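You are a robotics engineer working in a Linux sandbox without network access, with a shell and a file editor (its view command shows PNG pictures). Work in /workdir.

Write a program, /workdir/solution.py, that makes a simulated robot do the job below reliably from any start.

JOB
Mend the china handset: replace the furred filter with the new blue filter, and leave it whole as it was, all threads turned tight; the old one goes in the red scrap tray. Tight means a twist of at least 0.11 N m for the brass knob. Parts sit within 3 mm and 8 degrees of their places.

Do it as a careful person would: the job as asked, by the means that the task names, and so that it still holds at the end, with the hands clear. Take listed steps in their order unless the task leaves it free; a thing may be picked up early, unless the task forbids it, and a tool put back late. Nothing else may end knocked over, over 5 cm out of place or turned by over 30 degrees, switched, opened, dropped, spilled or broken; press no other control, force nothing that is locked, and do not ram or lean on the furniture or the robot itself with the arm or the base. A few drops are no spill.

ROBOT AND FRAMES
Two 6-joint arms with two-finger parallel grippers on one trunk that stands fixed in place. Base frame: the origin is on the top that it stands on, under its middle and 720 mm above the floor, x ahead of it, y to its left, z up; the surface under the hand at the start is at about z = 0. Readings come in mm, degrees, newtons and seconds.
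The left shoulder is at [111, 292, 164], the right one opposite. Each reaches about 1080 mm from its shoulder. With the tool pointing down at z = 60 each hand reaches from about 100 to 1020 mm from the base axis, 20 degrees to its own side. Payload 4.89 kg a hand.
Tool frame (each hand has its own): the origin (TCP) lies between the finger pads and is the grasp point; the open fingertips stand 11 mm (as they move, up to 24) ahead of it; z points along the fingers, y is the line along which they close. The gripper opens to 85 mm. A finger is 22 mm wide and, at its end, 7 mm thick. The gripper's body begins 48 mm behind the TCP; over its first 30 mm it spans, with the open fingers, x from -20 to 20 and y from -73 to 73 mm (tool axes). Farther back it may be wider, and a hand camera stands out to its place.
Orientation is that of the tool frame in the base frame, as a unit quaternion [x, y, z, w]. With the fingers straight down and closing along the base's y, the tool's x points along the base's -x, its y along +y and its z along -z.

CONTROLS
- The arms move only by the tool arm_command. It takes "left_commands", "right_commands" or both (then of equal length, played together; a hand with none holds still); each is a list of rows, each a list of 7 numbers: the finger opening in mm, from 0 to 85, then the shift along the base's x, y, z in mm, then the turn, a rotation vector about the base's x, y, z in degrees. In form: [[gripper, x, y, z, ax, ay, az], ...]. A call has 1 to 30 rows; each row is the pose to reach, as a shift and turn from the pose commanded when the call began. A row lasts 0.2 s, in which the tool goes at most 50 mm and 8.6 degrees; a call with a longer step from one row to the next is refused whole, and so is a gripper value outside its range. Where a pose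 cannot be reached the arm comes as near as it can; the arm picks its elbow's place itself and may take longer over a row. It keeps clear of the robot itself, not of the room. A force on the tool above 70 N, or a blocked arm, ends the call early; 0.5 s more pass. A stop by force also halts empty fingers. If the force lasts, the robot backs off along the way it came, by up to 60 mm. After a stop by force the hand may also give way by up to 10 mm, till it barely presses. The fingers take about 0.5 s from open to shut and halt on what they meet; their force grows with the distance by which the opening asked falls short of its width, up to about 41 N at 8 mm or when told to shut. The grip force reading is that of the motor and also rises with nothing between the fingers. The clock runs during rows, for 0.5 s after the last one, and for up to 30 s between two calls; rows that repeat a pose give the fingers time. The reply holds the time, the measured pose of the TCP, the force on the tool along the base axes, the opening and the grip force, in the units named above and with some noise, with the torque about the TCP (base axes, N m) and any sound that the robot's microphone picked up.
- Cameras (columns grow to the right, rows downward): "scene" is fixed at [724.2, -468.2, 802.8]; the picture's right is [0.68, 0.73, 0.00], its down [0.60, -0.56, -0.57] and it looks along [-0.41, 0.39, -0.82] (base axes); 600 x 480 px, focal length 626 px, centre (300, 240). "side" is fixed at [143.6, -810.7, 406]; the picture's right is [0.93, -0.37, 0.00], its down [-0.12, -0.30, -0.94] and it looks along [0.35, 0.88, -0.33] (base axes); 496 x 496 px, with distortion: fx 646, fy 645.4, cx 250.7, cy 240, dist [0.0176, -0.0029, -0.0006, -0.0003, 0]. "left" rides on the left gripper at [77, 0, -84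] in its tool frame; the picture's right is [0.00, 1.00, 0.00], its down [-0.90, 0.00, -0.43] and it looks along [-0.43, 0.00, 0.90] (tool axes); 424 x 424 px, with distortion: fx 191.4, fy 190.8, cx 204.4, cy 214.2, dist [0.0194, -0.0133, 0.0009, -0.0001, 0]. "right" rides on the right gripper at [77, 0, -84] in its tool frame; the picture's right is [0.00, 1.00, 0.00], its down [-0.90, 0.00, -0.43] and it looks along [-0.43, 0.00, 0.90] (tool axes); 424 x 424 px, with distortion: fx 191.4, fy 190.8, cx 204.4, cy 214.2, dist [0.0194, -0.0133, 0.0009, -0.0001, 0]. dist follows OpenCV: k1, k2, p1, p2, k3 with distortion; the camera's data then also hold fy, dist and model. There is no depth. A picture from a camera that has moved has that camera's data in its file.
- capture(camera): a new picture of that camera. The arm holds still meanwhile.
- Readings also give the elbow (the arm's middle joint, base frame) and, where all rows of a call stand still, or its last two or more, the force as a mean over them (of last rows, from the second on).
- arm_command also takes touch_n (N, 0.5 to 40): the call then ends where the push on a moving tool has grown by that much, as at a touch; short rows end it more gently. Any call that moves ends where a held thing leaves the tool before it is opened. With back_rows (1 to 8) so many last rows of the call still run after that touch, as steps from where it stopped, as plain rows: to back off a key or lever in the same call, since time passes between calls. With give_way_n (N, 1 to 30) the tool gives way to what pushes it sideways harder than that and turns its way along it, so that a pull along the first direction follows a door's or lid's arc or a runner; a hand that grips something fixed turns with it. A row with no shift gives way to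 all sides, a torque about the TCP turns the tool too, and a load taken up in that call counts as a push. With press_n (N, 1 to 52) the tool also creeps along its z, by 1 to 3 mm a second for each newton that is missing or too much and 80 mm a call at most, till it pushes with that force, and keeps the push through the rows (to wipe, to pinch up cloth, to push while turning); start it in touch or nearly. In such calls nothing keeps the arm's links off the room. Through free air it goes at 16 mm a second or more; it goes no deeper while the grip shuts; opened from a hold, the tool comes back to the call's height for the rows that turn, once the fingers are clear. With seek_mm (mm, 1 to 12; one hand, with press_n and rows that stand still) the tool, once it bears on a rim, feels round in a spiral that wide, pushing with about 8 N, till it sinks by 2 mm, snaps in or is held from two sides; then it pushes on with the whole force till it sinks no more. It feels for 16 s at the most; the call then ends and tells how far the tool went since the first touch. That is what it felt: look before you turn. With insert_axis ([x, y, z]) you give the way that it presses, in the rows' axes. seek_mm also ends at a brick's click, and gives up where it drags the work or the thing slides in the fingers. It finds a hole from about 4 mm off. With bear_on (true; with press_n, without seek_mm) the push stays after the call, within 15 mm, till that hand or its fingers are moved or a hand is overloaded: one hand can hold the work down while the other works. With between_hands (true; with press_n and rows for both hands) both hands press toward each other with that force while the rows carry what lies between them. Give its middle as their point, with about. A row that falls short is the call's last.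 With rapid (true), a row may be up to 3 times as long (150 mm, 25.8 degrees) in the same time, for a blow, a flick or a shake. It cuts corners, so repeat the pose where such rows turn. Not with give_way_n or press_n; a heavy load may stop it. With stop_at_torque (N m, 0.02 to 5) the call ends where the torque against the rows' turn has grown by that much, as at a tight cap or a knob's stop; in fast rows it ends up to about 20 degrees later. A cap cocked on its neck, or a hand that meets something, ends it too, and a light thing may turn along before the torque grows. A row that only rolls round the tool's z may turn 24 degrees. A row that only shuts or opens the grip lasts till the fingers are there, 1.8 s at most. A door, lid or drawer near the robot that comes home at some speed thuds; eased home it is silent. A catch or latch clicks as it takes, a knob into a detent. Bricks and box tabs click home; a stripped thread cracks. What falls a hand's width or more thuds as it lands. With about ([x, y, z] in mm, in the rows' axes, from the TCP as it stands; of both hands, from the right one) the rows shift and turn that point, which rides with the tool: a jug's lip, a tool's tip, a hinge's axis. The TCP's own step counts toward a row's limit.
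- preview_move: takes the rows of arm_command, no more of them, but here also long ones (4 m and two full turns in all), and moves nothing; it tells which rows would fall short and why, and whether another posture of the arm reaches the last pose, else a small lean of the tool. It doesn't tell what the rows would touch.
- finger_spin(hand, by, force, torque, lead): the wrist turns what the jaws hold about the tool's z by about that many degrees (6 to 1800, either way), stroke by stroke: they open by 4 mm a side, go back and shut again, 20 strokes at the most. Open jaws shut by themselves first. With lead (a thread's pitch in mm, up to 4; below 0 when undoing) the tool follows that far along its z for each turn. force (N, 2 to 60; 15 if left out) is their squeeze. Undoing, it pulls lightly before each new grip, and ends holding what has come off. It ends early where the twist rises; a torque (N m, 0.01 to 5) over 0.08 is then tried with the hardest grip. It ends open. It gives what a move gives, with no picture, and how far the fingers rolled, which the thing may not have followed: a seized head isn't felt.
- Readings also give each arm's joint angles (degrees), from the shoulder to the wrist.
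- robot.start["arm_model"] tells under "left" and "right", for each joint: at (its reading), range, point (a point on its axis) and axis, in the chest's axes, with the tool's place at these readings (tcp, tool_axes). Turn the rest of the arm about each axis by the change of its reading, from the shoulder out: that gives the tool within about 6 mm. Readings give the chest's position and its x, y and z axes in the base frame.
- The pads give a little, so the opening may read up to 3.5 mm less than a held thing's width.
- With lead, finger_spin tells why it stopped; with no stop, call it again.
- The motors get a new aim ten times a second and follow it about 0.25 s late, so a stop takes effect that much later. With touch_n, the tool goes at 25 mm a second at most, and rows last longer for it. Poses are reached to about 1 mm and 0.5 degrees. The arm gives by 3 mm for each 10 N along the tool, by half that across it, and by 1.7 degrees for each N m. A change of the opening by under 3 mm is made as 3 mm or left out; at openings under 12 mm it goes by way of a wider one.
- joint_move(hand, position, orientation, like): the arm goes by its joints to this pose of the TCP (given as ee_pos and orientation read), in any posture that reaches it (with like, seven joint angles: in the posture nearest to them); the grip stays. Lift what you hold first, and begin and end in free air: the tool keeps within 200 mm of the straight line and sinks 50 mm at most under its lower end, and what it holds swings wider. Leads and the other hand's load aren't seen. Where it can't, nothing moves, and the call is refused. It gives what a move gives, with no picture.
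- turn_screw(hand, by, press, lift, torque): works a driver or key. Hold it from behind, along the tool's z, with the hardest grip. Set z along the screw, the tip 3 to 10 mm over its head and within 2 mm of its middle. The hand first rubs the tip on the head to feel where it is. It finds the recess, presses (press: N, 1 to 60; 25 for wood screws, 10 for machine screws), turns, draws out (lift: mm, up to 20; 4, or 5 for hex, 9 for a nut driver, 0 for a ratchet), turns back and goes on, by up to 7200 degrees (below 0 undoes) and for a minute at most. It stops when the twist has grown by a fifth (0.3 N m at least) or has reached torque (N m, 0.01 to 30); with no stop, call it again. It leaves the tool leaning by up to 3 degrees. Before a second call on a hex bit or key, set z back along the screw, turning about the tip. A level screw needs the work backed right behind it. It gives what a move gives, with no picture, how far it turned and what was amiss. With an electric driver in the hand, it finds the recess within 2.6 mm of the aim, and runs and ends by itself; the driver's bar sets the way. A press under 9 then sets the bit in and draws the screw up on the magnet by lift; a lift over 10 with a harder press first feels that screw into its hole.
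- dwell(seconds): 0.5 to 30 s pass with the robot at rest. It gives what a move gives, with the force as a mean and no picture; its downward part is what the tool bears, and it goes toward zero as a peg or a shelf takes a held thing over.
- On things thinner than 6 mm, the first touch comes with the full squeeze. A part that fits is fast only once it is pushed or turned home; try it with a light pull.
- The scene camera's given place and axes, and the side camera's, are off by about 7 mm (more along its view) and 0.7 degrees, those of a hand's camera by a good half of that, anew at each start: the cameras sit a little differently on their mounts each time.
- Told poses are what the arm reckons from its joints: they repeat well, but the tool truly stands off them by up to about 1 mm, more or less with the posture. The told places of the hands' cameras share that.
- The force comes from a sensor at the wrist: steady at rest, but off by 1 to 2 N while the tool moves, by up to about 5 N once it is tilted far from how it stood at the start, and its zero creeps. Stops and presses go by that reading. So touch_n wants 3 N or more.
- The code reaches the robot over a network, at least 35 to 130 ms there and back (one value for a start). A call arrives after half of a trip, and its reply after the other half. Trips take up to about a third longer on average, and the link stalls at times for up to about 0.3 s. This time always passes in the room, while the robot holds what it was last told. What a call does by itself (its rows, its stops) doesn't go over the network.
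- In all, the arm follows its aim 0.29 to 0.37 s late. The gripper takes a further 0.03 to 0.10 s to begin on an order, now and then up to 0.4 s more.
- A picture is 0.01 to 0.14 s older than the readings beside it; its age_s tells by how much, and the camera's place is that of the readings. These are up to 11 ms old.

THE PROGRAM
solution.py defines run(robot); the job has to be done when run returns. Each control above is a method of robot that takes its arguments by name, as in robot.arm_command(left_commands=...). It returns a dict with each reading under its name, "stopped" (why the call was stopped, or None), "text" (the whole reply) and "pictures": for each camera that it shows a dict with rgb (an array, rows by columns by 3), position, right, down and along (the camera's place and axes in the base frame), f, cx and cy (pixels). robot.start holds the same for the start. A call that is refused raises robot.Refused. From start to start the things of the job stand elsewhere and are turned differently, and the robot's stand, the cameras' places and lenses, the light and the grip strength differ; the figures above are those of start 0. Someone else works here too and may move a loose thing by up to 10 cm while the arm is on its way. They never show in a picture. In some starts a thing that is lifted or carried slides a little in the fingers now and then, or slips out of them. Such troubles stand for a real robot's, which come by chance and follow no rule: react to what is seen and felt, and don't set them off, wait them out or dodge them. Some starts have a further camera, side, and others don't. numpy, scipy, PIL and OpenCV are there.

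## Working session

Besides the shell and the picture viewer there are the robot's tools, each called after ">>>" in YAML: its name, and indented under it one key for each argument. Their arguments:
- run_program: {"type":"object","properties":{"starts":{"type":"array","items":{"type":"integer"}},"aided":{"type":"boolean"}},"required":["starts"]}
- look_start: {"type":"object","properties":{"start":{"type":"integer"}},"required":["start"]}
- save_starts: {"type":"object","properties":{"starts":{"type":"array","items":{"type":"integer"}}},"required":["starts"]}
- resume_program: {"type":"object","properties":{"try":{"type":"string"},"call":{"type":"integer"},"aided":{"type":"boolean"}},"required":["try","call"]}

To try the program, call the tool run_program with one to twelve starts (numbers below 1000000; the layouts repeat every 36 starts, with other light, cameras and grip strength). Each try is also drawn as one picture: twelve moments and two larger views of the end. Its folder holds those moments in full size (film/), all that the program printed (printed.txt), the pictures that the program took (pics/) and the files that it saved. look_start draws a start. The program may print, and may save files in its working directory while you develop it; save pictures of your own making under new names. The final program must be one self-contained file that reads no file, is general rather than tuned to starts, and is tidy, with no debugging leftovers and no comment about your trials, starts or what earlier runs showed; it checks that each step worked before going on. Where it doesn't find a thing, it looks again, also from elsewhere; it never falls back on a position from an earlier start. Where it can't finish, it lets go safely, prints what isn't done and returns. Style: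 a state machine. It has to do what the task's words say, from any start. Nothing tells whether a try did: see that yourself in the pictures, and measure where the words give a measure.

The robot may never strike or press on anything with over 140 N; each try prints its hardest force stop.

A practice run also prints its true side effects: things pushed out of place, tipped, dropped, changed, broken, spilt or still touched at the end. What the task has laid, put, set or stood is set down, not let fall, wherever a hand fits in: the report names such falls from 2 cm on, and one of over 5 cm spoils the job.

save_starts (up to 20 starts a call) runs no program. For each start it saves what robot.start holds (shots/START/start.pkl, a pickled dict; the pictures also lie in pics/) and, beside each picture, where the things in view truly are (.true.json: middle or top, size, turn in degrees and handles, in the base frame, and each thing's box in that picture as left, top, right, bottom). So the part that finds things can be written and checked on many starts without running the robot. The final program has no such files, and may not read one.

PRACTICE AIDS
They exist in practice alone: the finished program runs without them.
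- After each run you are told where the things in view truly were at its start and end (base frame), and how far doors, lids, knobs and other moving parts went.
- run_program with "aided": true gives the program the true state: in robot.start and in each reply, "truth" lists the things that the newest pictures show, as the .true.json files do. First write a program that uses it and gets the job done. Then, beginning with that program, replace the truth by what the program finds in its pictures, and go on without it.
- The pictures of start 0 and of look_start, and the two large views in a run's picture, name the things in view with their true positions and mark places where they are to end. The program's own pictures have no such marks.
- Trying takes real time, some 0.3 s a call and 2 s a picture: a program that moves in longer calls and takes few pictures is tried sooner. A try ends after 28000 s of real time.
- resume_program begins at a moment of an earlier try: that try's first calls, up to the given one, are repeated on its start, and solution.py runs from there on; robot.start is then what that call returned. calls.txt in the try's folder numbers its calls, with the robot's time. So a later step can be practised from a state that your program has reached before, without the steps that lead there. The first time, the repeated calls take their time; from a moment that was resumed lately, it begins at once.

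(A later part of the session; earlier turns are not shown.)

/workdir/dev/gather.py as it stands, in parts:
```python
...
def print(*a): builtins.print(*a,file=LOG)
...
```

```bash
cd /workdir && cat src/a_head.py src/c_motion.py
```

```text
"""Replaces the furred filter of the china handset.

The left hand strips and rebuilds the stack on the handset's stud. The right
hand steadies the handle while the knob is turned, and scraps the old filter.
Lengths are in mm and angles in degrees, in the base frame.
"""
import math
from collections import Counter
from contextlib import suppress
from dataclasses import dataclass

import cv2
import numpy as np
from scipy import ndimage
from scipy.optimize import least_squares
from scipy.spatial.transform import Rotation

UP = np.array([0., 0., 1.])


@dataclass(frozen=True)
class Part:
    """A round part of the stack on the handset's stud."""
    name: str
    colour: str
    radius: float
    height: float
    seat: float           # height of its underside in the whole handset
    grip: float = 1.2     # how far above its underside the fingertips hold it
    period: float = 0.    # the turn after which the markings on its face repeat
    jets: tuple = ()      # radii of the rings of jets on its face

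    def seated(self, head):
        return at(head, self.seat + self.height)


FLANGE = Part('head of the handset', 'grey', 32.5, 0, 26)
OLD = Part('furred filter', 'speckled', 22, 9, 26)
NEW = Part('blue filter', 'blue', 22, 9, 26, period=1)
SWIRL = Part('green swirl disc', 'green', 23.5, 9, 35, period=45)
NOZZLE = Part('black nozzle disc', 'black', 25, 9, 44, period=180, jets=(11.76, 16.04, 20.22))
ROSE = Part('spray rose', 'white', 29, 31, 26, grip=10, period=180, jets=(12.71, 17.37, 21.87))
KNOB = Part('brass knob', 'brass', 10, 14.5, 57, grip=4)
MENDED = [FLANGE, NEW, SWIRL, NOZZLE, ROSE, KNOB]

STUD_RADIUS, STUD_SHOULDER = 3, 63.5    # the stud's tip is bevelled above its shoulder
THREAD_LENGTH, THREAD_PITCH = 6, 1
TIGHT_TWIST = 0.15                      # N m, with a margin over the 0.11 asked for
SPIN_PLAY = 5                           # how far a part may sit turned, with a margin under the 8 allowed
HANDLE_LENGTH, HANDLE_RADIUS = 165, 13.5
TRAY_HALF, TRAY_RIM, TRAY_WALL, TRAY_FLOOR = np.array([70., 60.]), 16, 3, 4
FREE_AHEAD = 160                        # the shelf and the leaflet stand farther beyond the head
TRAVEL_HEIGHT = 105                     # the TCP's, at which the fingers clear all on the table


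class Trouble(Exception):
    """A step has not worked, so the job takes stock before it goes on."""


# ---------------------------------------------------------------- geometry

def sine(angle):
    return math.sin(math.radians(angle))


def heading(angle):
    return np.array([sine(angle + 90), sine(angle), 0.])


def bearing(vector):
    return math.degrees(math.atan2(vector[1], vector[0]))


def leaning(turn):
    """The rotation about a level line, from its x and y parts."""
    return Rotation.from_rotvec([*turn, 0], degrees=True)


def wrap(angle, period=360):
    return (angle + period / 2) % period - period / 2


def at(point, z):
    return np.array([point[0], point[1], z], float)


def apart(a, b):
    """Distance across the table; either side may hold many points."""
    return np.linalg.norm(np.asarray(a)[..., :2] - np.asarray(b)[..., :2], axis=-1)


def from_segment(points, a, b):
    """Distance across the table from the line between a and b."""
    line = (b - a)[:2]
    share = np.clip((points[..., :2] - a[:2]) @ line / max(line @ line, 1e-9), 0, 1)
    return apart(points, a[:2] + share[..., None] * line)


def ramp(value, zero, one):
    return np.clip((value - zero) / (one - zero), 0, 1)


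def grid(half, step):
    """Level offsets [row, column] = (x, y, 0) that fill a square."""
    line = np.arange(-round(half / step), round(half / step) + 1) * step
    return np.stack(np.meshgrid(line, line, [0.], indexing='ij'), -1)[:, :, 0]


@dataclass
class Tray:
    centre: np.ndarray
    yaw: float

    def outside(self, points):
        """Signed distance from the outer face of the wall, below 0 inside."""
        corner = 8
        axes = np.array([heading(self.yaw), heading(self.yaw + 90)])[:, :2]
        over = np.abs((points[..., :2] - self.centre[:2]) @ axes.T) - TRAY_HALF + corner
        return np.linalg.norm(np.maximum(over, 0), axis=-1) + np.minimum(over.max(-1), 0) - corner


# ---------------------------------------------------------------- moving

DOWN = Rotation.from_quat([0, 1, 0, 0])
WRIST = 262               # from the TCP back to the wrist
WRIST_CIRCLE = 262        # the wrist cannot come nearer to its arm's base
FINGER_HALF_WIDTH = 11
FULL_SQUEEZE = 12         # shut by this much under a part's width, the fingers grip their hardest
CAMERA = (77, 0, -84)     # a hand camera's place in the tool frame
TRUNK_CIRCLE = 100        # nearer to the trunk than this, a hand camera's view is blocked
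CROSSOVER = 165           # how far a hand may go to the other side, where the other hand rests


def attitude(yaw=0., lean=0., toward=None):
    """The tool's yaw and lean as one vector; the wrist leans toward a bearing, or else along the yaw."""
    return np.array([yaw, *lean * heading((yaw if toward is None else toward) + 90)[:2]])


def rotation(att):
    return leaning(att[1:]) * Rotation.from_euler('z', att[0], degrees=True) * DOWN


def attitude_of(rot, yaw_near):
    lean = Rotation.align_vectors([-rot.apply(UP)], [UP])[0]
    yaw = (lean.inv() * rot * DOWN.inv()).as_rotvec(degrees=True)[2]
    return np.array([yaw_near + wrap(yaw - yaw_near), *lean.as_rotvec(degrees=True)[:2]])


def tool_axis(att):
    return rotation(att).apply(UP)


def tips_ahead(opening):
    """How far the fingertips stand ahead of the TCP; their links swing them out as they shut."""
    return math.sqrt(57.5 ** 2 - (opening / 2 - 5.5) ** 2) - 33


class Arm:
    """One arm, with the pose that it was last told, its camera and what it carries."""

    def __init__(self, robot, side, tray, rest):
        self.robot, self.side, self.tray, self.rest = robot, side, tray, np.array(rest, float)
        self.base = at(robot.start['arm_model'][side]['point'][0], 0)
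        self.mount, self.view = np.zeros(6), None
        self.load, self.grip, self.hold = None, Grip(), np.zeros(3)
        self.read(robot.start)
        self.settle()
        self.opening = 85.

    def read(self, reply):
        self.pos, quaternion, self.width, self.squeeze, torque, self.joints = (
            np.array(reply[f'{self.side}_{name}']) for name in
            ('ee_pos', 'orientation', 'gripper_width', 'grasp_force', 'torque', 'joint angles'))
        self.rot, self.twist = Rotation.from_quat(quaternion), torque[2]
        self.stopped = reply.get('stopped')

    def settle(self):
        """Takes the measured pose as the told one, as the robot does after a stop."""
        wound = (self.joints[6] - self.joints[0]) * np.sign(self.base[1])
        self.aim, self.att = self.pos.copy(), attitude_of(self.rot, wound)

    def look(self):
        self.view = View(self.robot.capture(camera=self.side)['pictures'][self.side], self.mount)
        return self.view

    def grips(self, radius):
        return self.squeeze > 10 and abs(self.width - 2 * radius + 2) < 5

    def row(self, pos, att):
        turn = (rotation(att) * rotation(self.att).inv()).as_rotvec(degrees=True)
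        return [float(value) for value in (self.opening, *(pos - self.aim), *turn)]

    def can_reach(self, att, *points):
        rows = [self.row(point, att) for point in points]
        return 'fall short' not in self.robot.preview_move(**{self.side + '_commands': rows})['text']

    def blend(self, att, count):
        """Attitudes in even steps from the present one to att, if there is one."""
        return np.linspace(self.att, self.att if att is None else att, count + 1)[1:]

    def round_base(self, pos, att):
        """Shifts a pose outward as far as the wrist needs to pass the arm's base."""
        out = at(pos - WRIST * tool_axis(att) - self.base, 0)
        return pos + out * max(0, WRIST_CIRCLE / np.linalg.norm(out) - 1), att

    def move(self, *points, att=None, step=40., pause=1, **guards):
        """Goes through points, turning on the way; tells whether it got to the last."""
        path, pos, now = [], self.aim, self.att
        for point, then in zip(points, self.blend(att, len(points))):
            count = math.ceil(max(1, np.linalg.norm(point - pos) / step, np.linalg.norm(then - now) / 7.5))
            path += zip(np.linspace(pos, point, count + 1)[1:], np.linspace(now, then, count + 1)[1:])
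            pos, now = point, then
        path[:-1] = [self.round_base(*pose) for pose in path[:-1]]
        for first in range(0, len(path), 20):
            rows = [self.row(*pose) for pose in path[first:first + 20]]
            pos, now = path[first + len(rows) - 1]
            self.read(self.robot.arm_command(**{self.side + '_commands': rows + rows[-1:] * pause}, **guards))
            arrived = not self.stopped and np.linalg.norm(self.pos - pos) < 3
            if arrived:
                self.aim, self.att = pos + 0.2 * (self.pos - pos), now
            else:
                self.settle()
            if self.load and not self.grips(self.load.radius):
                raise Trouble(f'the {self.load.name} has slipped out of the fingers')
            if not arrived:
                return False
        return True

    def go(self, *points, **how):
        if not self.move(*points, **how):
            raise Trouble(f'the {self.side} hand did not get through: {self.stopped or "out of reach"}')

    def fingers(self, opening):
        self.opening = opening
        self.move(self.aim, pause=2)

    def rise(self, z=TRAVEL_HEIGHT):
        if self.aim[2] < z - 2:
            self.go(at(self.aim, z))

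    def travel(self, point, att, opening=85.):
        """Takes the empty hand over everything to a point at or above the travel height."""
        self.rise()
        self.opening = opening
        self.go(point, att=att)

    def withdraw(self):
        if np.linalg.norm(self.aim - self.rest) > 5:
            self.travel(self.rest, attitude())

    def spin(self, **how):
        """Turns a screwed part stroke by stroke, and tells how far."""
        reply = self.robot.finger_spin(hand=self.side, **how)
        self.read(reply)
        self.settle()
        self.opening = 0. if self.squeeze > 10 else min(85., self.width)
        return abs(reply.get('fingers rolled') or 0)

    def take(self, part, foot):
        """Notes that the fingers hold a part, with the middle of its underside at foot."""
        self.load, self.hold = part, rotation(self.att).inv().apply(foot - self.pos)

    @property
    def foot(self):
        return self.aim + rotation(self.att).apply(self.hold)

    def bring(self, *feet, att=None, **how):
        """Moves so that the underside of the load goes through these points."""
        holds = [rotation(then).apply(self.hold) for then in self.blend(att, len(feet))]
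        return self.move(*np.subtract(feet, holds), att=att, **how)


# ---------------------------------------------------------------- planning

@dataclass(frozen=True)
class Grip:
    yaw: float = 0.
    lean: float = 0.      # about the line along which the fingers close
    offset: float = 0.    # of the fingers from the part's middle, along the yaw
    gap: float = 6.5      # between each open finger and the part

    @property
    def att(self):
        return attitude(self.yaw, self.lean)

    def tcp(self, part, top):
        """Where the tool stands for this grip on a part, with its lowest corner just off the ground."""
        tips = top + self.offset * heading(self.yaw)
        tips[2] += part.grip - part.height + FINGER_HALF_WIDTH * sine(self.lean)
        return tips - tool_axis(self.att) * tips_ahead(2 * part.radius)

    def fingers(self, part, place, height):
        """Points under as much of the open fingers as stands below a height."""
        along = np.linspace(-FINGER_HALF_WIDTH, FINGER_HALF_WIDTH + height * sine(self.lean), 8) + self.offset
        across = part.radius + self.gap + np.linspace(0, 7.5 + 0.55 * max(0, height - 18), 5)
        across = np.concatenate([across, -across])
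        return place + along[:, None, None] * heading(self.yaw) + across[:, None] * heading(self.yaw + 90)


class Bench:
    """What is known of the things on the table, and the room that they leave."""

    def __init__(self):
        self.head = np.array([250., 40., 0.])     # until it is seen, where the search begins
        self.bearing = None   # of the handle from the head
        self.far = 350        # the x that no wrist may pass
        self.stack = [FLANGE, OLD, SWIRL, NOZZLE, ROSE, KNOB]
        self.askew = None     # a part of the stack that has to come off again
        self.spins = {}       # how the parts were turned against the handle
        self.loose = {}       # the top of each part that lies about
        self.trays = {}

    @property
    def marker(self):
        """The uppermost part that shows well where the head is."""
        return [part for part in self.stack if part not in (OLD, KNOB)][-1]

    @property
    def scrapped(self):
        return OLD in self.loose and self.trays['red'].outside(self.loose[OLD]) < -20

    def turn_due(self, part, seen):
        """The turn that would set a part against the handle as it was at first."""
        return wrap(self.spins[part] + self.bearing - seen.spin, part.period) if part in self.spins else 0

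    def floor(self, point):
        return TRAY_FLOOR if any(tray.outside(point) < 0 for tray in self.trays.values()) else 0

    def resting(self, part, point):
        return at(point, self.floor(point) + part.height)

    def may_lie(self, part, point):
        """Whether a place is in the working area, and no known thing there could be taken for the part."""
        beside_leaflet = point[1] < self.head[1] - 90
        others = [(top, other.radius) for other, top in self.loose.items() if other is not part and not part.period]
        if part not in self.stack:
            others.append((self.head, FLANGE.radius))
        return (60 < point[0] < self.far + (0 if beside_leaflet else 130)
                and all(apart(point, top) > radius + part.radius / 2 for top, radius in others))

    def viewpoint(self, arm, point):
        """The nearest place where the upright hand may stand."""
        y = max(point[1], -CROSSOVER) if arm.side == 'left' else min(point[1], CROSSOVER)
        beside_base = math.sqrt(max(0, (WRIST_CIRCLE + 5) ** 2 - (y - arm.base[1]) ** 2))
        nearest = max(arm.base[0] + beside_base, TRUNK_CIRCLE + CAMERA[0])
        return np.array([max(min(point[0], self.far), nearest), y, point[2]])

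    def allows(self, arm, place, grip):
        """Whether the arm can stand so, clear of the shelf, with a free view and its wrist not wound up."""
        tcp = place + grip.offset * heading(grip.yaw)
        wrist, camera = tcp + rotation(grip.att).apply([(0, 0, -WRIST), CAMERA])
        out = apart(wrist, arm.base)
        if out < WRIST_CIRCLE or wrist[0] > self.far + 10 or apart(camera, [0, 0]) < TRUNK_CIRCLE:
            return False
        shoulder_turn = math.degrees(math.asin(134 / out)) * np.sign(arm.base[1])
        return abs(grip.yaw - bearing(wrist - arm.base) - shoulder_turn) < 165

    def distance(self, part, place, shape):
        """From all but the part to a shape around its place; the shape gives its points below a height."""
        handle_end = self.head + HANDLE_LENGTH * heading(self.bearing)
        gaps = [apart(shape(KNOB.seat), self.head) - FLANGE.radius,
                from_segment(shape(2 * HANDLE_RADIUS), self.head, handle_end) - HANDLE_RADIUS]
        for tray in self.trays.values():
            outside = tray.outside(shape(TRAY_RIM - self.floor(place)))
            gaps.append(outside if tray.outside(place) > 0 else -outside - TRAY_WALL)
        gaps += [apart(shape(max(top[2], part.height)), top) - other.radius
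                 for other, top in self.loose.items() if other is not part]
        return min(map(np.min, gaps))

    def room(self, part, place, grip):
        return min(grip.gap, self.distance(part, place, lambda height: grip.fingers(part, place, height)))

    def grips(self, arm, part, failed):
        """A grip on a loose part for each yaw, best first: roomy, upright, central and unlike the failed."""
        top = self.loose[part]

        def merit(grip):
            room = self.room(part, top, grip)
            unheld = (FINGER_HALF_WIDTH + grip.offset) * sine(grip.lean)
            return (2 * min(room, 3.5) + 0.2 * room - 0.5 * unheld - 0.05 * grip.lean - 0.15 * abs(grip.offset)
                    - 0.005 * abs(grip.yaw) - 4 * sum(abs(grip.yaw - other.yaw) < 20 for other in failed))

        best = []
        for yaw in range(-175, 180, 5):
            choices = []
            for offset in np.array([0, -0.22, 0.22, -0.45, 0.45, -0.64, 0.64]) * min(part.radius, 22):
                leans = (lean for lean in range(0, 33, 4) if self.allows(arm, top, Grip(yaw, lean, offset)))
                lean = next(leans, None)
                if lean is not None:
                    choices += [Grip(yaw, lean, offset, gap) for gap in (6.5, 3.5, 2)]
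            best += sorted(choices, key=merit)[-1:]
        return sorted(best, key=merit, reverse=True)

    def free_spot(self, arm, part, grip, shunned=()):
        """The nearest place beside the head to set a part down with this grip and grip it squarely again."""
        spots = self.head + grid(300, 10).reshape(-1, 3)
        spots = spots[(apart(spots, self.head) > 85) & (spots[:, 1] > self.head[1] - 25) & (spots[:, 0] > 190)]
        spots = spots[np.argsort(apart(spots, self.head), kind='stable')]
        for spot, room in ((spot, room) for room in (Grip.gap, 3) for spot in spots):
            if (self.trays['red'].outside(spot) > 0 and all(apart(spot, other) > 50 for other in shunned)
                    and self.distance(part, spot, lambda _: spot) > part.radius + 2.5 * room
                    and all(self.allows(arm, spot, way) and self.room(part, spot, way) >= room
                            for way in (grip, Grip()))):
                return spot
        raise Trouble(f'there is no room to set the {part.name} down')
```

```bash
cd /workdir && cat src/b_vision.py
```

```text
# ---------------------------------------------------------------- seeing

@dataclass
class Sighting:
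    top: np.ndarray       # middle of the upper face
    score: float
    lean: tuple = (0, 0)  # turn of that face about x and y
    spin: float = 0.      # turn of its markings about the upright
    level: bool = False   # it lies flat, as high as it was expected to

    @property
    def tilt(self):
        return math.hypot(*self.lean)


def smooth(image, sigma):
    return cv2.GaussianBlur(image, (0, 0), sigma)


def colour_maps(rgb):
    """How well each pixel fits each colour, from 0 to 1, judged against the table to undo a colour cast."""
    red, green, blue = np.moveaxis(np.log(smooth(rgb, 0.6) + 6), -1, 0)
    warmth, greenness, light = (channel - np.percentile(channel[:len(channel) // 2], 60) for channel in
                                (red - blue, green - (red + blue) / 2, (red + green + blue) / 3))
    grey = ramp(warmth, -0.15, -0.4) * ramp(warmth, -1.05, -0.75) * ramp(greenness, 0.34, 0.14)
    speckle = ndimage.median_filter(np.abs(light - smooth(light, 2)), 5)
    tan = ndimage.grey_closing(smooth(warmth - 2 * np.abs(greenness), 1.5), 9)
    mottled = ramp(speckle, 0.012, 0.035) * ramp(tan, -0.5, -0.4) * ramp(tan, 0.2, 0)
    redness = ramp(greenness, -0.16, -0.41)
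    amid_red = ndimage.binary_fill_holes(redness > 0.5) * (1 - redness)
    return {
        'grey': grey,
        'white': grey * ramp(light, -0.9, -0.5),
        'black': grey * ramp(light, -0.5, -0.9),
        'speckled': np.maximum(ramp(smooth(mottled, 5), 0.55, 0.75), amid_red),
        'blue': ramp(warmth, -0.6, -1.05),
        'green': ramp(greenness, 0.14, 0.39) * ramp(warmth, 0.15, -0.15),
        'red': redness,
        'brass': ramp(greenness, 0.01, 0.14) * ramp(warmth, -0.1, 0.25),
    }


def face_pattern(part, points, spin):
    """The markings of a part's face at points around its middle, from 0 to 1."""
    r = apart(points, [0, 0])
    angle = np.arctan2(points[..., 1], points[..., 0]) - math.radians(spin)

    def from_spoke(turned, count):
        return r * np.abs(wrap(turned, 2 * np.pi / count))

    if part is NEW:
        return ramp(r, 6.4, 5.7) + ramp(r, 18.35, 19.05)
    if part is SWIRL:
        sweep = 0.0556 * r
        across = from_spoke(angle + sweep, 8) / np.hypot(1, sweep)
        return 1 - ramp(across, 1.3, 0.6) * ramp(np.abs(r - 13.9), 5.85, 5.15)
    jets = sum(ramp(np.hypot(r - ring, from_spoke(angle, count)), 1.5, 0.8)
               for ring, count in zip(part.jets, (10, 16, 22)))
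    return jets if part is NOZZLE else 1 - jets


class View:
    """A hand camera's picture; mount is the camera's offset and turn from its told place."""

    def __init__(self, picture, mount):
        self.picture = picture
        self.remount(mount)
        self.rgb = picture['rgb'].astype(float)
        self.colours = colour_maps(self.rgb)

    def remount(self, mount):
        told = np.array([self.picture[axis] for axis in ('right', 'down', 'along')])
        self.position = np.array(self.picture['position']) + mount[:3] @ told
        self.axes = Rotation.from_rotvec(mount[3:], degrees=True).as_matrix() @ told

    def pixels(self, points):
        x, y, depth = np.moveaxis((points - self.position) @ self.axes.T, -1, 0)
        x, y = x / np.maximum(depth, 1), y / np.maximum(depth, 1)
        k1, k2, p1, p2, k3 = self.picture.get('dist', (0,) * 5)
        r2 = np.minimum(x * x + y * y, 3)
        gain = 1 + r2 * (k1 + r2 * (k2 + r2 * k3))
        u = x * gain + 2 * p1 * x * y + p2 * (r2 + 2 * x * x)
        v = y * gain + 2 * p2 * x * y + p1 * (r2 + 2 * y * y)
        return np.array([self.picture['cy'] + v * self.picture.get('fy', self.picture['f']),
                         self.picture['cx'] + u * self.picture['f']])

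    def sample(self, image, points):
        return ndimage.map_coordinates(image, self.pixels(points), order=1)

    def slide(self, point, z):
        """The point at height z on the same line of sight."""
        ray = point - self.position
        return self.position + ray * (z - self.position[2]) / ray[2]

    def blur(self, point):
        """How far the picture smears an edge at this point."""
        return 0.9 * np.linalg.norm(point - self.position) / self.picture['f']

    def peaks(self, colour, near, reach, shape, least, step):
        """Places, best first, where a colour fills a shape and not its surround."""
        points = near + grid(reach + len(shape) * step / 2, step)
        surround = ndimage.binary_dilation(shape, iterations=round(7 / step)) & ~shape
        kernel = shape / shape.sum() - surround / surround.sum()
        score = cv2.filter2D(self.sample(self.colours[colour], points), -1, kernel)
        found = (score > least) & (score == ndimage.maximum_filter(score, round(24 / step)))
        found &= apart(points, near) <= reach
        return sorted(map(Sighting, points[found], score[found]), key=lambda s: -s.score)

    def blobs(self, part, near, reach):
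        """Rough places of what has the part's colour and size, with its top as high as near."""
        r = apart(grid(part.radius + 9, 1.5), [0, 0])
        shape = (r < 6) | (np.abs(r - 20.5) < 2) if part is NEW else r < part.radius
        return self.peaks(part.colour, near, reach, shape, 0.2, 1.5)

    def shows(self, part, top):
        """Whether the part's colour covers most of the place where its face should be."""
        points = top + grid(part.radius, 1)
        return self.sample(self.colours[part.colour], points[apart(points, top) < part.radius - 3]).mean() > 0.5

    def face(self, part, guess, lean=(0, 0)):
        """Fits the place, height, spin and lean of a face's markings near a guess."""
        step, search, plane = 0.7, 6 + part.height / 4, leaning(lean).as_matrix().T
        flat, wide = grid(part.radius, step), grid(part.radius + search, step)
        r = apart(flat, [0, 0])
        marked = (r < part.radius - {NEW: 1.5, ROSE: 4}.get(part, 2)) & (r > (4.5 if part is NEW else 7))
        if part is NEW:
            image = (self.rgb[..., 2] - self.rgb[..., 0]) / (smooth(self.rgb[..., 2], 5) + 10)
        else:
            image = np.log(self.rgb.mean(-1) + 20)
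        brass = ndimage.maximum_filter(self.colours['brass'], 5)

        def detail(patch, mask):
            fine = (patch - smooth(patch * mask, 3 / step) / (smooth(mask * 1., 3 / step) + 1e-6)) * mask
            return fine / (np.linalg.norm(fine) + 1e-9)

        def pattern(spin, mask):
            return detail(smooth(face_pattern(part, flat, spin), self.blur(guess) / step), mask)

        templates = {spin: np.float32(pattern(spin, marked)) for spin in range(0, part.period, 2)}
        trials = []
        for rise in range(-16, 17, 4):
            points = self.slide(guess, guess[2] + rise) + wide @ plane
            window = np.float32(detail(self.sample(image, points), self.sample(brass, points) < 0.3))
            for spin, template in templates.items():
                _, score, _, (column, row) = cv2.minMaxLoc(cv2.matchTemplate(window, template, cv2.TM_CCORR))
                trials.append((score, spin, *(points[row, column] - flat[0, 0] @ plane)))
        _, spin, *start = max(trials)
        clear = marked & (self.sample(brass, start + flat @ plane) < 0.3)

        def misfit(pose):
            seen = self.sample(image, start + pose[:3] + flat @ leaning(lean + pose[4:]).as_matrix().T)
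            return np.append((detail(seen, clear) - pattern(spin + pose[3], clear))[marked], pose[3] / 1000)

        fit = least_squares(misfit, np.zeros(6), x_scale=[1, 1, 1, 3, 3, 3], max_nfev=20, ftol=1e-4)
        score = (1 - fit.cost) * (clear.sum() > marked.sum() / 2)
        return Sighting(start + fit.x[:3], score, lean + fit.x[4:], spin + fit.x[3])

    def outline(self, colour, points, outside, start):
        """Moves a shape, given by its signed distance, onto a patch of colour."""
        seen = self.sample(self.colours[colour], points)
        blur = self.blur(points.mean(0))

        def misfit(pose):
            return seen - 0.5 + 0.5 * np.tanh(outside(pose) / blur)

        pose = least_squares(misfit, start, max_nfev=20, ftol=1e-4).x
        filled = outside(pose) < 0
        return pose, seen[filled].mean() - seen[~filled].mean() if 0 < filled.mean() < 1 else 0.

    def cylinder(self, colour, guess, radius, length):
        """Fits the outline of an upright cylinder near a guess of its top."""
        foot = self.slide(guess - length * UP, guess[2]) - guess
        points = guess + grid(radius + length + 6, 0.5)
        points = points[np.abs(from_segment(points, guess, guess + foot) - radius) < 6]

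        def outside(change):
            top = guess + at(change, 0)
            return from_segment(points, top, top + foot) - radius - change[2]

        change, score = self.outline(colour, points, outside, [0., 0., 0.])
        return Sighting(guess + at(change, 0), score * (abs(change[2] + 1) < 2 + 0.15 * radius))

    def measure(self, part, guess):
        """A part's sighting near a guess of its top, or None."""
        if part.period:
            seen = self.face(part, guess)
        else:
            seen = self.cylinder(part.colour, guess, part.radius, part.height)
            seen = self.cylinder(part.colour, seen.top, part.radius, part.height)
        if seen.score < 0.5:
            return None
        seen.level = abs(seen.top[2] - guess[2]) < 6 and seen.tilt < 6
        if seen.level:
            seen.top = self.slide(seen.top, guess[2])
        return seen

    def find(self, part, near, reach):
        """The sighting of a part within reach of where its top should be, or None."""
        return next(filter(None, (self.measure(part, blob.top) for blob in self.blobs(part, near, reach)[:3])), None)

    def find_aslant(self, part, near, reach):
        """The sighting of a marked part at any height, level or tilted toward the camera, or None."""
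        blobs = [blob for height in (20, 55) for blob in self.blobs(part, at(near, height), reach)[:2]]
        fits = [self.face(part, blob.top, tilt * heading(bearing(self.position - blob.top) + 90)[:2])
                for blob in blobs for tilt in range(0, 61, 15)]
        return max((seen for seen in fits if seen.score > 0.7), key=lambda seen: seen.score, default=None)

    def tray(self, colour, near, reach):
        near, flat = at(near, TRAY_RIM), grid(102, 3)
        found = [(peak.score, [*peak.top[:2], yaw]) for yaw in range(0, 180, 6) for peak in
                 self.peaks(colour, near, reach, Tray(np.zeros(2), yaw).outside(flat) < 0, 0.4, 3)]
        if not found:
            return None
        start = max(found)[1]
        points = at(start, TRAY_RIM) + grid(102, 1)
        points = points[np.abs(Tray(np.array(start), start[2]).outside(points)) < 8]
        pose, score = self.outline(colour, points, lambda p: Tray(p, p[2]).outside(points), start)
        return Tray(at(pose, TRAY_FLOOR), pose[2]) if score > 0.4 else None

    def handle(self, head):
        """Bearing of the china handle from the head, or None."""
        angles = np.arange(-180, 180, 0.25)
        along = np.array([heading(angle) for angle in angles])
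        across = np.cross(UP, along)
        lines = at(head, HANDLE_RADIUS) + np.linspace(85, 145, 13)[:, None, None] * along

        def white(*offsets):
            return np.mean([self.sample(self.colours['white'], lines + offset * across)
                            for offset in offsets], (0, 1))

        score = white(*range(-12, 13, 3)) - np.maximum(white(16, 19, 22), white(-16, -19, -22))
        score = ndimage.gaussian_filter1d(score, 4, mode='wrap')
        return angles[score.argmax()] if score.max() > 0.3 else None


def fit_mount(views, tops, height):
    """The camera's offset and turn that bring its sightings of one point together."""
    seen = [view.axes @ (top - view.position) for view, top in zip(views, tops)]

    def misfit(guess):
        errors = [guess[:3] / 5, guess[3:6] / 0.4]
        for view, ray in zip(views, seen):
            view.remount(guess[:6])
            due = view.axes @ (at(guess[6:], height) - view.position)
            errors += [(due[:2] - ray[:2] * due[2] / ray[2]) / 0.2, [(due[2] - ray[2]) / (ray[2] / 200) ** 3]]
        return np.concatenate(errors)

    fit = least_squares(misfit, [0.] * 6 + list(tops[0][:2]))
    if np.abs(fit.fun[6:]).max() > 4:
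        raise Trouble('the views of the rose do not agree')
    return fit.x[:6], at(fit.x[6:], 0)
```

```bash
cd /workdir && wc -l runs/031_start384/calls.txt && grep -n -i -E "force|stop" runs/031_start384/calls.txt | cut -c1-220 | head -60; cat dev/spin.py | head -50
```

```text
478 runs/031_start384/calls.txt
# rose spin against the handle through a run, from the left camera's pictures
import sys,glob,json,os,numpy as np
from PIL import Image
exec(open('/workdir/src/a_head.py').read()+open('/workdir/src/b_vision.py').read())
for r in sys.argv[1:]:
    views=[]
    for f in sorted(glob.glob(f'/workdir/runs/{r}/pics/*_left.json')):
        j=json.load(open(f)); j['rgb']=np.array(Image.open(f[:-4]+'png').convert('RGB')); j['n']=os.path.basename(f)[:3]; views.append(j)
    last=View([v for v in views if 170<v['position'][2]<200][-1],np.zeros(6)); head=last.find(ROSE,at(last.position+[77,0,0],57),30).top
    out=[]
    for j in views:
        if j['position'][2]>230 or apart(np.array(j['position']),head)>125: continue
        v=View(j,np.zeros(6)); s=v.find(ROSE,at(head,57),8)
        if s:
            h=v.handle(s.top); out.append(f"{j['n']}: {s.spin:.1f}/{h if h is None else round(h,1)}")
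    print(r, ' | '.join(out))
```

```bash
cd /workdir && head -5 runs/031_start384/calls.txt; python3 dev/spin.py 031_start384 031_start385; grep -v -E "arm_command|capture|preview" runs/031_start384/calls.txt | cut -c1-150
```

```text
1 1.1 s arm_command
2 4.4 s arm_command
3 6.1 s arm_command
4 8.7 s arm_command
5 11.6 s arm_command
031_start384 010: 90.3/-89.2 | 037: 90.2/-89.5 | 045: 90.2/-89.2 | 060: 90.2/-89.2 | 066: 90.2/-89.2 | 070: 90.6/-88.8 | 093: 90.4/-19.8 | 095: 90.5/-89.0 | 220: 90.4/-89.2 | 225: 90.6/None | 230: 90.5/-89.2 | 235: 90.5/-89.2 | 239: 90.6/-88.8 | 271: 97.7/-89.2 | 273: 97.8/-89.2 | 282: 97.7/-89.5 | 287: 97.8/-89.2 | 290: 98.0/-88.8 | 311: 98.2/-20.0 | 313: 98.1/-89.0 | 340: 90.3/-88.8 | 345: 90.4/None | 350: 90.3/-89.0 | 355: 90.3/-89.0 | 358: 90.2/-88.8 | 408: 96.0/-89.5 | 410: 96.0/-89.5 | 418: 96.0/-89.5 | 423: 96.0/-89.5 | 426: 96.0/-89.0 | 446: 96.4/-19.0 | 448: 96.5/-89.0 | 474: 90.6/-88.8 | 479: 90.6/None | 485: 90.5/-89.0 | 490: 90.5/-89.0 | 493: 90.4/-88.8 | 518: 91.3/-88.2 | 520: 91.2/-88.0
031_start385 010: 90.5/-89.0 | 037: 90.4/-88.8 | 042: 90.6/-90.5 | 045: 90.5/-88.8 | 048: 90.4/-89.8 | 058: 90.6/-89.0 | 061: 90.5/-89.0 | 065: 90.9/-88.5 | 090: 91.4/-88.0 | 289: 90.8/-88.0 | 300: 90.8/-88.2 | 303: 90.8/-88.2 | 306: 91.3/-88.0 | 332: 91.2/-87.5 | 334: 91.2/-87.5
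57 165.1 s finger_spin
58 241.8 s finger_spin
59 287.0 s finger_spin
211 568.6 s finger_spin
213 619.2 s finger_spin
215 669.8 s finger_spin
217 705.1 s finger_spin
257 837.2 s finger_spin
258 912.4 s finger_spin
259 957.3 s finger_spin
321 1097.3 s finger_spin
323 1147.9 s finger_spin
325 1197.9 s finger_spin
327 1202.5 s finger_spin
352 1301.2 s finger_spin
386 1419.5 s finger_spin
387 1481.3 s finger_spin
388 1554.0 s finger_spin
450 1694.9 s finger_spin
452 1745.7 s finger_spin
454 1796.5 s finger_spin
456 1818.2 s finger_spin
```

View /workdir/runs/031_start384/film.png

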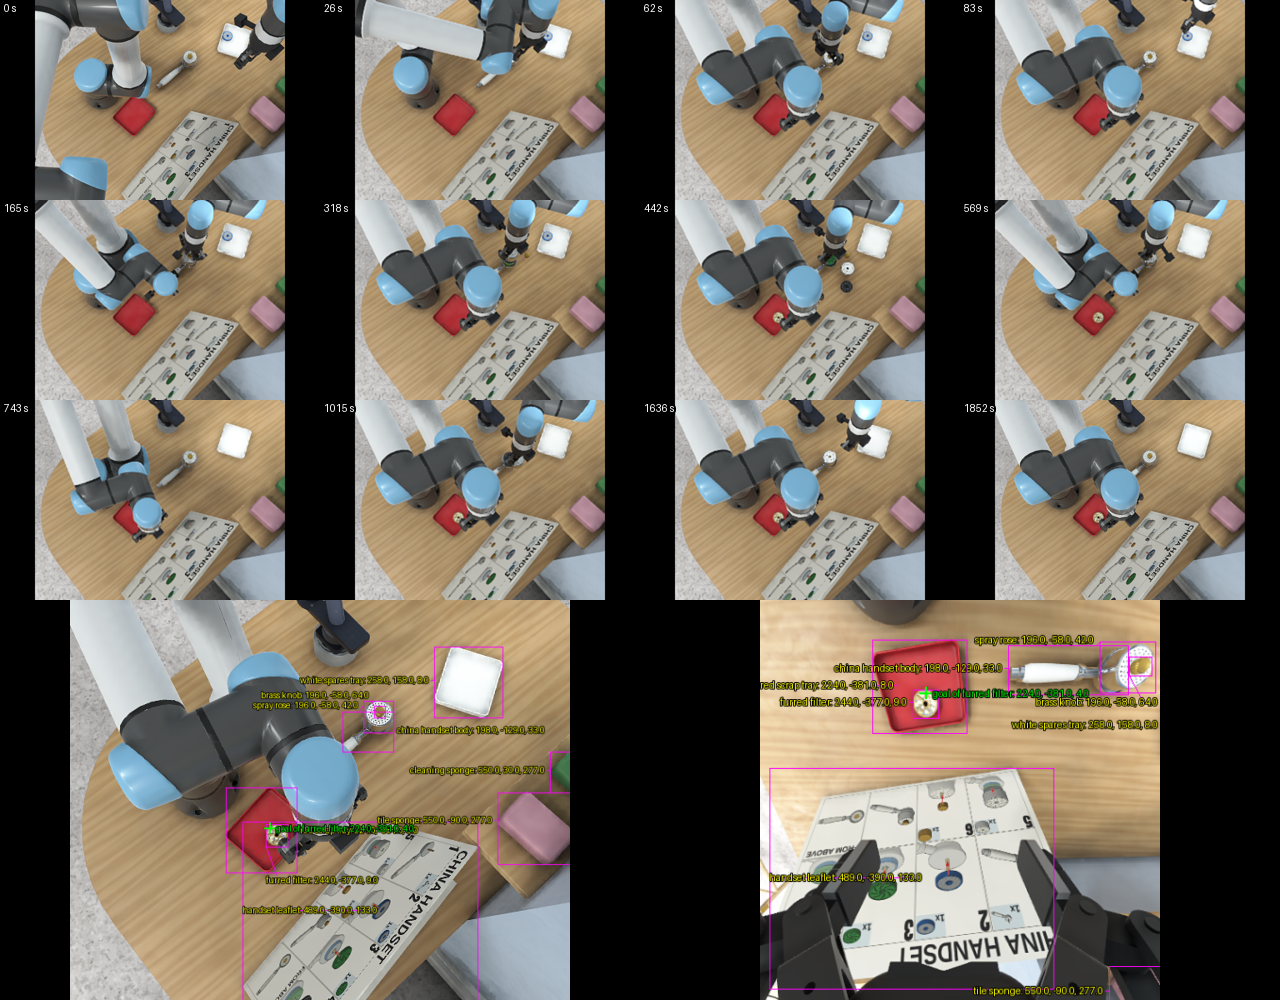

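```bash
cd /workdir && cat dev/wrap.py; cat dev/sm.sh; sed -n 315,356p runs/031_start384/calls.txt | tr '\n' ';'
```

```text
# ---- DEV LOGGING WRAPPER
import pickle, traceback, time as _time
_run = run
_DROPS = 0
_SHIFTS = 0
_TRACE = 0
_OVER = None
_SPINS = 0
_LOG = None
def _log(*a):
    _LOG.write(' '.join(str(x) for x in a) + '\n'); _LOG.flush()
def _f(v, n=1):
    return '[' + ' '.join(f'{x:.{n}f}' for x in np.ravel(v)) + ']'
class _Spy:
    def __init__(s, robot):
        s.r, s.start, s.Refused, s.n, s.t, s.truth = robot, robot.start, robot.Refused, 0, 0, None
        s.rng = np.random.default_rng(int(abs(sum(robot.start['left_ee_pos']) * 10)))
        s.carrying, s.carries, s.job = None, 0, None
        s.drops = set(int(x) for x in s.rng.choice(np.arange(1, 23), _DROPS, replace=False))
    def __getattr__(s, name):
        def call(**kw):
            s.n += 1
            if name == 'arm_command' and s.carrying:
                s.carries += 1
                key = [k for k in kw if k.endswith('commands')][0]; rows = kw[key]
                if s.carries in s.drops and len(rows) > 2:
                    k = int(s.rng.integers(max(1, len(rows) // 2 if abs(rows[-1][3]) > 25 and abs(rows[-1][1]) + abs(rows[-1][2]) < 3 else 1), len(rows)))
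                    wide = 2 * s.carrying.radius + 8
                    more = (rows + rows[-1:] * 2)[k:k + 2]
                    kw[key] = rows[:k] + [[wide] + r[1:] for r in more] + [[wide] + more[-1][1:]] * 2 + [[0] + more[-1][1:]] * 4
                    _log('!!! INJECT drop', s.carrying.name, 'row', k, 'of', len(rows), _f(rows[k][1:4], 0))
            try:
                rep = getattr(s.r, name)(**kw)
            except s.r.Refused as e:
                _log(f'  #{s.n} {name} REFUSED {e}'); raise
            s.t = rep.get('time', s.t)
            if name == 'preview_move':
                if 'fall short' in rep['text']: _log(f'  #{s.n} preview short', rep['text'][:150].replace('\n', ' '))
                return rep
            if name == 'capture':
                cam = kw['camera']
                s.truth = rep.get('truth')
                pickle.dump(dict(pic=rep['pictures'][cam], truth=s.truth), open(f'p{s.n:03d}_{cam}.pkl', 'wb'))
                _log(f'  #{s.n} capture {cam}')
                return rep
            side = kw.get('hand') or ('left' if 'left_commands' in kw else 'right')
            rows = kw.get(side + '_commands')
            extra = {k: v for k, v in kw.items() if not k.endswith('commands') and k != 'hand'}
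            _log(f'  #{s.n} t{s.t:.0f} {name[:4]} {side[0]}', f'{len(rows)}r {_f(rows[-1], 0)}' if rows else '', extra or '',
                 '->', _f(rep[side + '_ee_pos']), 'w', rep[side + '_gripper_width'], 'g', rep[side + '_grasp_force'],
                 'F', _f(rep[side + '_contact_force'], 0), 'Tz', rep[side + '_torque'][2],
                 ('STOP ' + rep['stopped'][:(400 if name == 'finger_spin' else 60)]) if rep.get('stopped') else '',
                 ('rolled %s' % rep.get('fingers rolled')) if name == 'finger_spin' else '',
                 *[f'{k}={rep[k]}' for k in rep if 'sound' in k or 'heard' in k])
            if _TRACE and s.job and len(s.job.bench.stack) >= 4 and NEW in s.job.bench.stack:
                tr = s.r.capture(camera='left').get('truth') or []
                tr = tr['things'] if isinstance(tr, dict) else tr
                _log('        TRUE', *[f"{t['name'].split()[-1]} {_f(t['centre'])} y{t.get('yaw')} t{t.get('tilt')};" for t in tr if 'centre' in t and any(k in t['name'] for k in ('rose', 'knob', 'body'))])
            return rep
        return call
_NAMES = {'furred filter': 'furred', 'blue filter': 'blue filter', 'green swirl disc': 'green', 'black nozzle disc': 'black', 'spray rose': 'rose', 'brass knob': 'knob', 'head of the handset': 'rose'}
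def _patch(spy):
    measure = View.measure
    def m(self, part, guess):
        seen = measure(self, part, guess)
        tr = ''
        if spy.truth:
            things = spy.truth['things'] if isinstance(spy.truth, dict) else spy.truth
            for t in things:
                if _NAMES[part.name] in t['name'] and 'centre' in t and part is not FLANGE:
                    tr = f"true {_f(t['centre'])} yaw {t.get('yaw')} tilt {t.get('tilt')}"
        _log('     measure', part.name, _f(guess), '->', seen and f'{_f(seen.top)} s{seen.score:.2f} tilt {seen.tilt:.1f} spin {seen.spin:.1f}', tr)
        return seen
    View.measure = m
    def trace(cls, name, show=lambda r: ''):
        fn = getattr(cls, name)
        def w(self, *a, **k):
            _log(f'* {name}', *[getattr(x, 'name', getattr(x, 'side', None)) or (_f(x) if isinstance(x, np.ndarray) else x) for x in a])
            r = fn(self, *a, **k)
            if show(r): _log(f'   = {name}', show(r))
            return r
        w.__name__ = name
        setattr(cls, name, w)
    for name in 'survey unscrew strip scrap fit tighten inspect recover search calibrate grasp slip_on steady_handle park'.split():
        trace(Job, name)
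    trace(Job, 'find_tray', lambda t: f'{_f(t.centre)} {t.yaw:.1f}')
    trace(Job, 'pick_up', str); trace(Job, 'knob_resists', str); trace(Job, 'lower', str)
    trace(Job, 'aim_at_stud', lambda r: _f(r[0]) + _f(r[1]))
    carry = Job.carry
    def c(self, arm, *a):
        spy.carrying = arm.load
        try: return carry(self, arm, *a)
        finally: spy.carrying = None
    Job.carry = c
    if _SHIFTS:
        rng = spy.rng; n = Counter()
        plan = dict(H={int(x) for x in rng.choice(np.arange(3, 17), 2, replace=False)} - {15}, G={int(rng.integers(1, 11))}, T={3})
        def due(kind):
            n[kind] += 1
            if n[kind] not in plan[kind]: return np.zeros(3)
            d = rng.uniform(25, 100) * heading(rng.uniform(0, 360)); _log('!!! INJECT shift', kind, n[kind], _f(d, 0)); return d
        note, grasp, tray = Job.note_handset, Job.grasp, Job.find_tray
        def nh(self, view, seen):
            note(self, view, seen); self.bench.head = self.bench.head + due('H')
        def gr(self, arm, part, top, *a): return grasp(self, arm, part, top + due('G'), *a)
        def ft(self, arm):
            t = tray(self, arm); t.centre = t.centre + due('T'); return t
        Job.note_handset, Job.grasp, Job.find_tray = nh, gr, ft
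    ji = Job.__init__
    def jinit(self, robot):
        ji(self, robot); spy.job = self
    Job.__init__ = jinit
    def truth_of(part):
        things = (spy.truth['things'] if isinstance(spy.truth, dict) else spy.truth) or []
        return ' '.join(f"true {_f(t['centre'])} tilt {t.get('tilt')}" for t in things if _NAMES[part.name] in t['name'] and 'centre' in t)
    fa = View.find_aslant
    def fas(self, part, near, reach):
        seen = fa(self, part, near, reach)
        _log('     aslant', part.name, _f(near), '->', seen and f'{_f(seen.top - leaning(seen.lean).apply(UP) * part.height / 2)} s{seen.score:.2f} tilt {seen.tilt:.0f} to {bearing(leaning(seen.lean).apply(UP)):.0f}', truth_of(part))
        return seen
    View.find_aslant = fas
    trace(Job, 'lay_flat', lambda r: str(bool(r)))
    done = set()
    def over(self, arm, phase):
        part = arm.load
        if not _OVER or (phase, part) in done or part is OLD or apart(arm.foot, self.bench.head) > 45: return
        done.add((phase, part))
        if spy.rng.random() > (0.75 * (phase == 'fit') if part is KNOB else _OVER['rose' if part is ROSE else 'disc']): return
        d = (spy.rng.uniform(3, 6.5) if part is ROSE else spy.rng.uniform(13, 26) if part is KNOB else spy.rng.uniform(4, 30)) * heading(spy.rng.uniform(-20, 200))
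        self.carry(arm, self.bench.head + d, arm.att)
        _log('!!! INJECT over', phase, part.name, _f(d, 0))
        wide = 2 * part.radius + 10
        rep = spy.r.arm_command(**{arm.side + '_commands': [[wide, 0, 0, 0, 0, 0, 0]] * 4 + [[arm.opening, 0, 0, 0, 0, 0, 0]] * 4})
        arm.move(arm.aim)
    slip, park = Job.slip_on, Job.park
    def sl(self, stud, att):
        over(self, self.left, 'fit')
        part = self.left.load
        if _SPINS and part in self.bench.spins and ('spin', part) not in done and spy.rng.random() < 0.3:
            done.add(('spin', part)); att = att + attitude(9); _log('!!! INJECT over spin', part.name)
        return slip(self, stud, att)
    tight = Job.tighten
    def tighten(self):
        tight(self)
        if _SPINS and 'late' not in done and spy.rng.random() < 0.7:
            done.add('late'); self.bench.spins[ROSE] += 8; _log('!!! INJECT over late spin')
    Job.tighten = tighten
    def pk(self, arm): over(self, arm, 'strip'); return park(self, arm)
    Job.slip_on, Job.park = sl, pk
    init = Trouble.__init__
    def ti(self, *a):
        _log('!!! TROUBLE', *a); Exception.__init__(self, *a)
    Trouble.__init__ = ti
    fm = fit_mount
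    def f(*a):
        r = fm(*a); _log('   = mount', _f(r[0], 2), _f(r[1])); return r
    globals()['fit_mount'] = f
def run(robot):
    global _LOG
    _LOG = open('log.txt', 'w')
    np.set_printoptions(suppress=True, precision=1)
    spy = _Spy(robot); _patch(spy)
    try:
        _run(spy)
    except Exception:
        _log(traceback.format_exc()); print(traceback.format_exc()[-600:])
    print('calls', spy.n, 'time', spy.t)
#!/bin/sh
# compact log: sm.sh run from to
sed -n "${2:-1},${3:-9999}p" runs/$1/log.txt | grep -v "capture" | sed 's/np.float64//g; s/stopped in row \([0-9]*\) ([a-z]* hand)/row\1/; s/arm_ //; s/  */ /g; s/ true \[/ T[/; s/\.0\b//g' | cut -c1-${W:-150}
315 1044.1 s capture;316 1048.9 s arm_command;317 1050.6 s arm_command;318 1050.6 s capture;319 1052.7 s arm_command;320 1055.5 s arm_command;321 1097.3 s finger_spin;322 1098.4 s arm_command;323 1147.9 s finger_spin;324 1149.0 s arm_command;325 1197.9 s finger_spin;326 1199.0 s arm_command;327 1202.5 s finger_spin;328 1208.0 s arm_command;329 1211.5 s arm_command;330 1213.0 s arm_command;331 1214.6 s arm_command;332 1216.1 s arm_command;333 1217.6 s arm_command;334 1219.1 s arm_command;335 1220.6 s arm_command;336 1222.1 s arm_command;337 1223.6 s arm_command;338 1225.1 s arm_command;339 1226.6 s arm_command;340 1228.1 s arm_command;341 1229.6 s arm_command;342 1231.1 s arm_command;343 1232.6 s arm_command;344 1234.2 s arm_command;345 1235.7 s arm_command;346 1237.2 s arm_command;347 1238.7 s arm_command;348 1240.2 s arm_command;349 1241.7 s arm_command;350 1243.4 s arm_command;351 1244.5 s arm_command;352 1301.2 s finger_spin;353 1305.3 s arm_command;354 1306.8 s arm_command;355 1308.3 s arm_command;356 1309.9 s arm_command;
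```

```bash
cd /workdir && cat > solution.py <<'EOF'
def run(robot):
    print(robot.start['text'][:1500])
EOF
```

```text
(no output)
```

>>> resume_program:
  try: "031_start384"
  call: 327

```text
start 384: the program ran to its end; ended at 1203 s after 0 calls; force stops 1, the hardest at 70 N; side effects: hs body is still touched; hs knob is still touched; picture: runs/032_start384/film.png
truly, at the start (base frame, mm): china handset body middle [198.0, -130.0, 33.0], turned -90.0 degrees; blue filter middle [222.0, 152.0, 9.0], turned 158.0 degrees; spray rose middle [198.0, -58.0, 42.0], turned -90.0 degrees; brass knob middle [198.0, -58.0, 64.0], turned -90.0 degrees; scrap top [224.0, -381.0, 4.0], turned -82.0 degrees; cleaning sponge middle [550.0, 30.0, 277.0]; tile sponge middle [550.0, -90.0, 277.0]; bathroom cleaner spray middle [561.0, 150.0, 374.0], turned -180.0 degrees; glass cleaner spray middle [561.0, 280.0, 374.0], turned -180.0 degrees; handset leaflet middle [489.0, -390.0, 133.0], turned -82.0 degrees; white spares tray middle [258.0, 158.0, 8.0], turned -60.0 degrees
truly, at the end (base frame, mm): china handset body middle [198.0, -130.0, 33.0], turned -89.0 degrees; blue filter middle [196.0, -58.0, 31.0], turned 133.0 degrees; spray rose middle [197.0, -59.0, 42.0], turned -89.0 degrees; brass knob middle [196.0, -58.0, 65.0], turned -160.0 degrees; furred filter middle [244.0, -377.0, 9.0], turned -77.0 degrees; scrap top [224.0, -381.0, 4.0], turned -82.0 degrees; red scrap tray middle [224.0, -381.0, 8.0], turned -82.0 degrees; white spares tray middle [258.0, 158.0, 8.0], turned -60.0 degrees; handset leaflet middle [489.0, -390.0, 133.0], turned -82.0 degrees; tile sponge middle [550.0, -90.0, 277.0]; six-way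 fuse base middle [143.0, -430.0, -260.0], turned -90.0 degrees; cleaning sponge middle [550.0, 30.0, 277.0]
time: 1202.5
left_ee_pos: [197.4, -57.5, 89.7]
left_orientation: [0.993, -0.119, -0.002, 0.013]
left_contact_force: [1.0, -1.7, 0.1]
left_torque: [0.09, 0.08, 0.04]
left_gripper_width: 20.0
left_grasp_force: 28.6
left_joint angles: [57.7, 9.9, 0.0, 120.2, 131.2, 88.8, -135.9]
left_elbow: [93.1, 353.9, 583.0]
right_ee_pos: [204.5, -195.2, 33.2]
right_orientation: [-0.686, 0.702, 0.19, -0.007]
right_contact_force: [-1.7, 0.1, 0.3]
right_torque: [0.04, -0.24, -0.17]
right_gripper_width: 26.9
right_grasp_force: 29.0
right_joint angles: [7.5, -18.9, 0.0, 155.3, 122.2, 73.2, -83.4]
right_elbow: [-77.9, -430.8, 566.0]
chest position: [-0.2, 0.1, 164.1]
chest axes: [[1.0, 0.0, 0.0], [0.0, 1.0, 0.0], [0.0, 0.0, 1.0]]
stops so far: 1, the hardest at 70 N
stopped: the force on the tool passed its limit at 70 N (the readings are from after the stop); the commanded pose is now the measured one
fingers rolled: 8.0
strokes: 1
```

```bash
cd /workdir && cp dev/final_b.py solution.py
```

```text
(no output)
```

```bash
cd /workdir && md5sum solution.py dev/final_b.py && ls runs | tail -3 && cat dev/inner.py
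```

```text
f8f6977f229aab3a7a9253e95b036266  solution.py
f8f6977f229aab3a7a9253e95b036266  dev/final_b.py
031_start387
031_start388
032_start384
# montage of the stud after each inner disc was fitted, from the pictures of plain runs
import sys,glob,json,numpy as np
from PIL import Image,ImageDraw
exec(open('/workdir/src/a_head.py').read()+open('/workdir/src/b_vision.py').read())
rows=[]
for r in sys.argv[1:]:
    views=[]
    for f in sorted(glob.glob(f'/workdir/runs/{r}/pics/*_left.json')):
        j=json.load(open(f)); 
        if not 170<j['position'][2]<200: continue
        j['rgb']=np.array(Image.open(f[:-4]+'png').convert('RGB')); views.append(j)
    last=View(views[-1],np.zeros(6)); head=last.slide(last.find(ROSE,at(last.position+[77,0,0],57),30).top,57)
    views=[View(j,np.zeros(6)) for j in views if apart(np.array(j['position'])+[77,0,0],head)<12][::-1]
    col=[]; out=[]; i=0
    for P in (KNOB,NOZZLE,SWIRL,NEW):
        for k,v in enumerate(views[i:],i):
            s=v.find(P,P.seated(head),8)
            if s: s.top=v.slide(s.top,P.seat+P.height); break
        else: out.append(f'{P.name} MISSING'); col.append(np.zeros((110,110,3),np.uint8)); continue
        i=k+1; y,x=v.pixels(at(head,45)).astype(int); col.append(v.picture['rgb'][y-55:y+55,x-55:x+55]); out.append(f'{P.colour} off {apart(s.top,head):.1f} tilt {s.tilt:.1f}')
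    print(r[-3:],'; '.join(out[::-1])); im=Image.fromarray(np.vstack(col[::-1])); ImageDraw.Draw(im).text((2,2),r.split('start')[1],fill=(0,0,0)); rows.append(np.array(im))
Image.fromarray(np.hstack(rows)).save('/workdir/dev/o.png')
```

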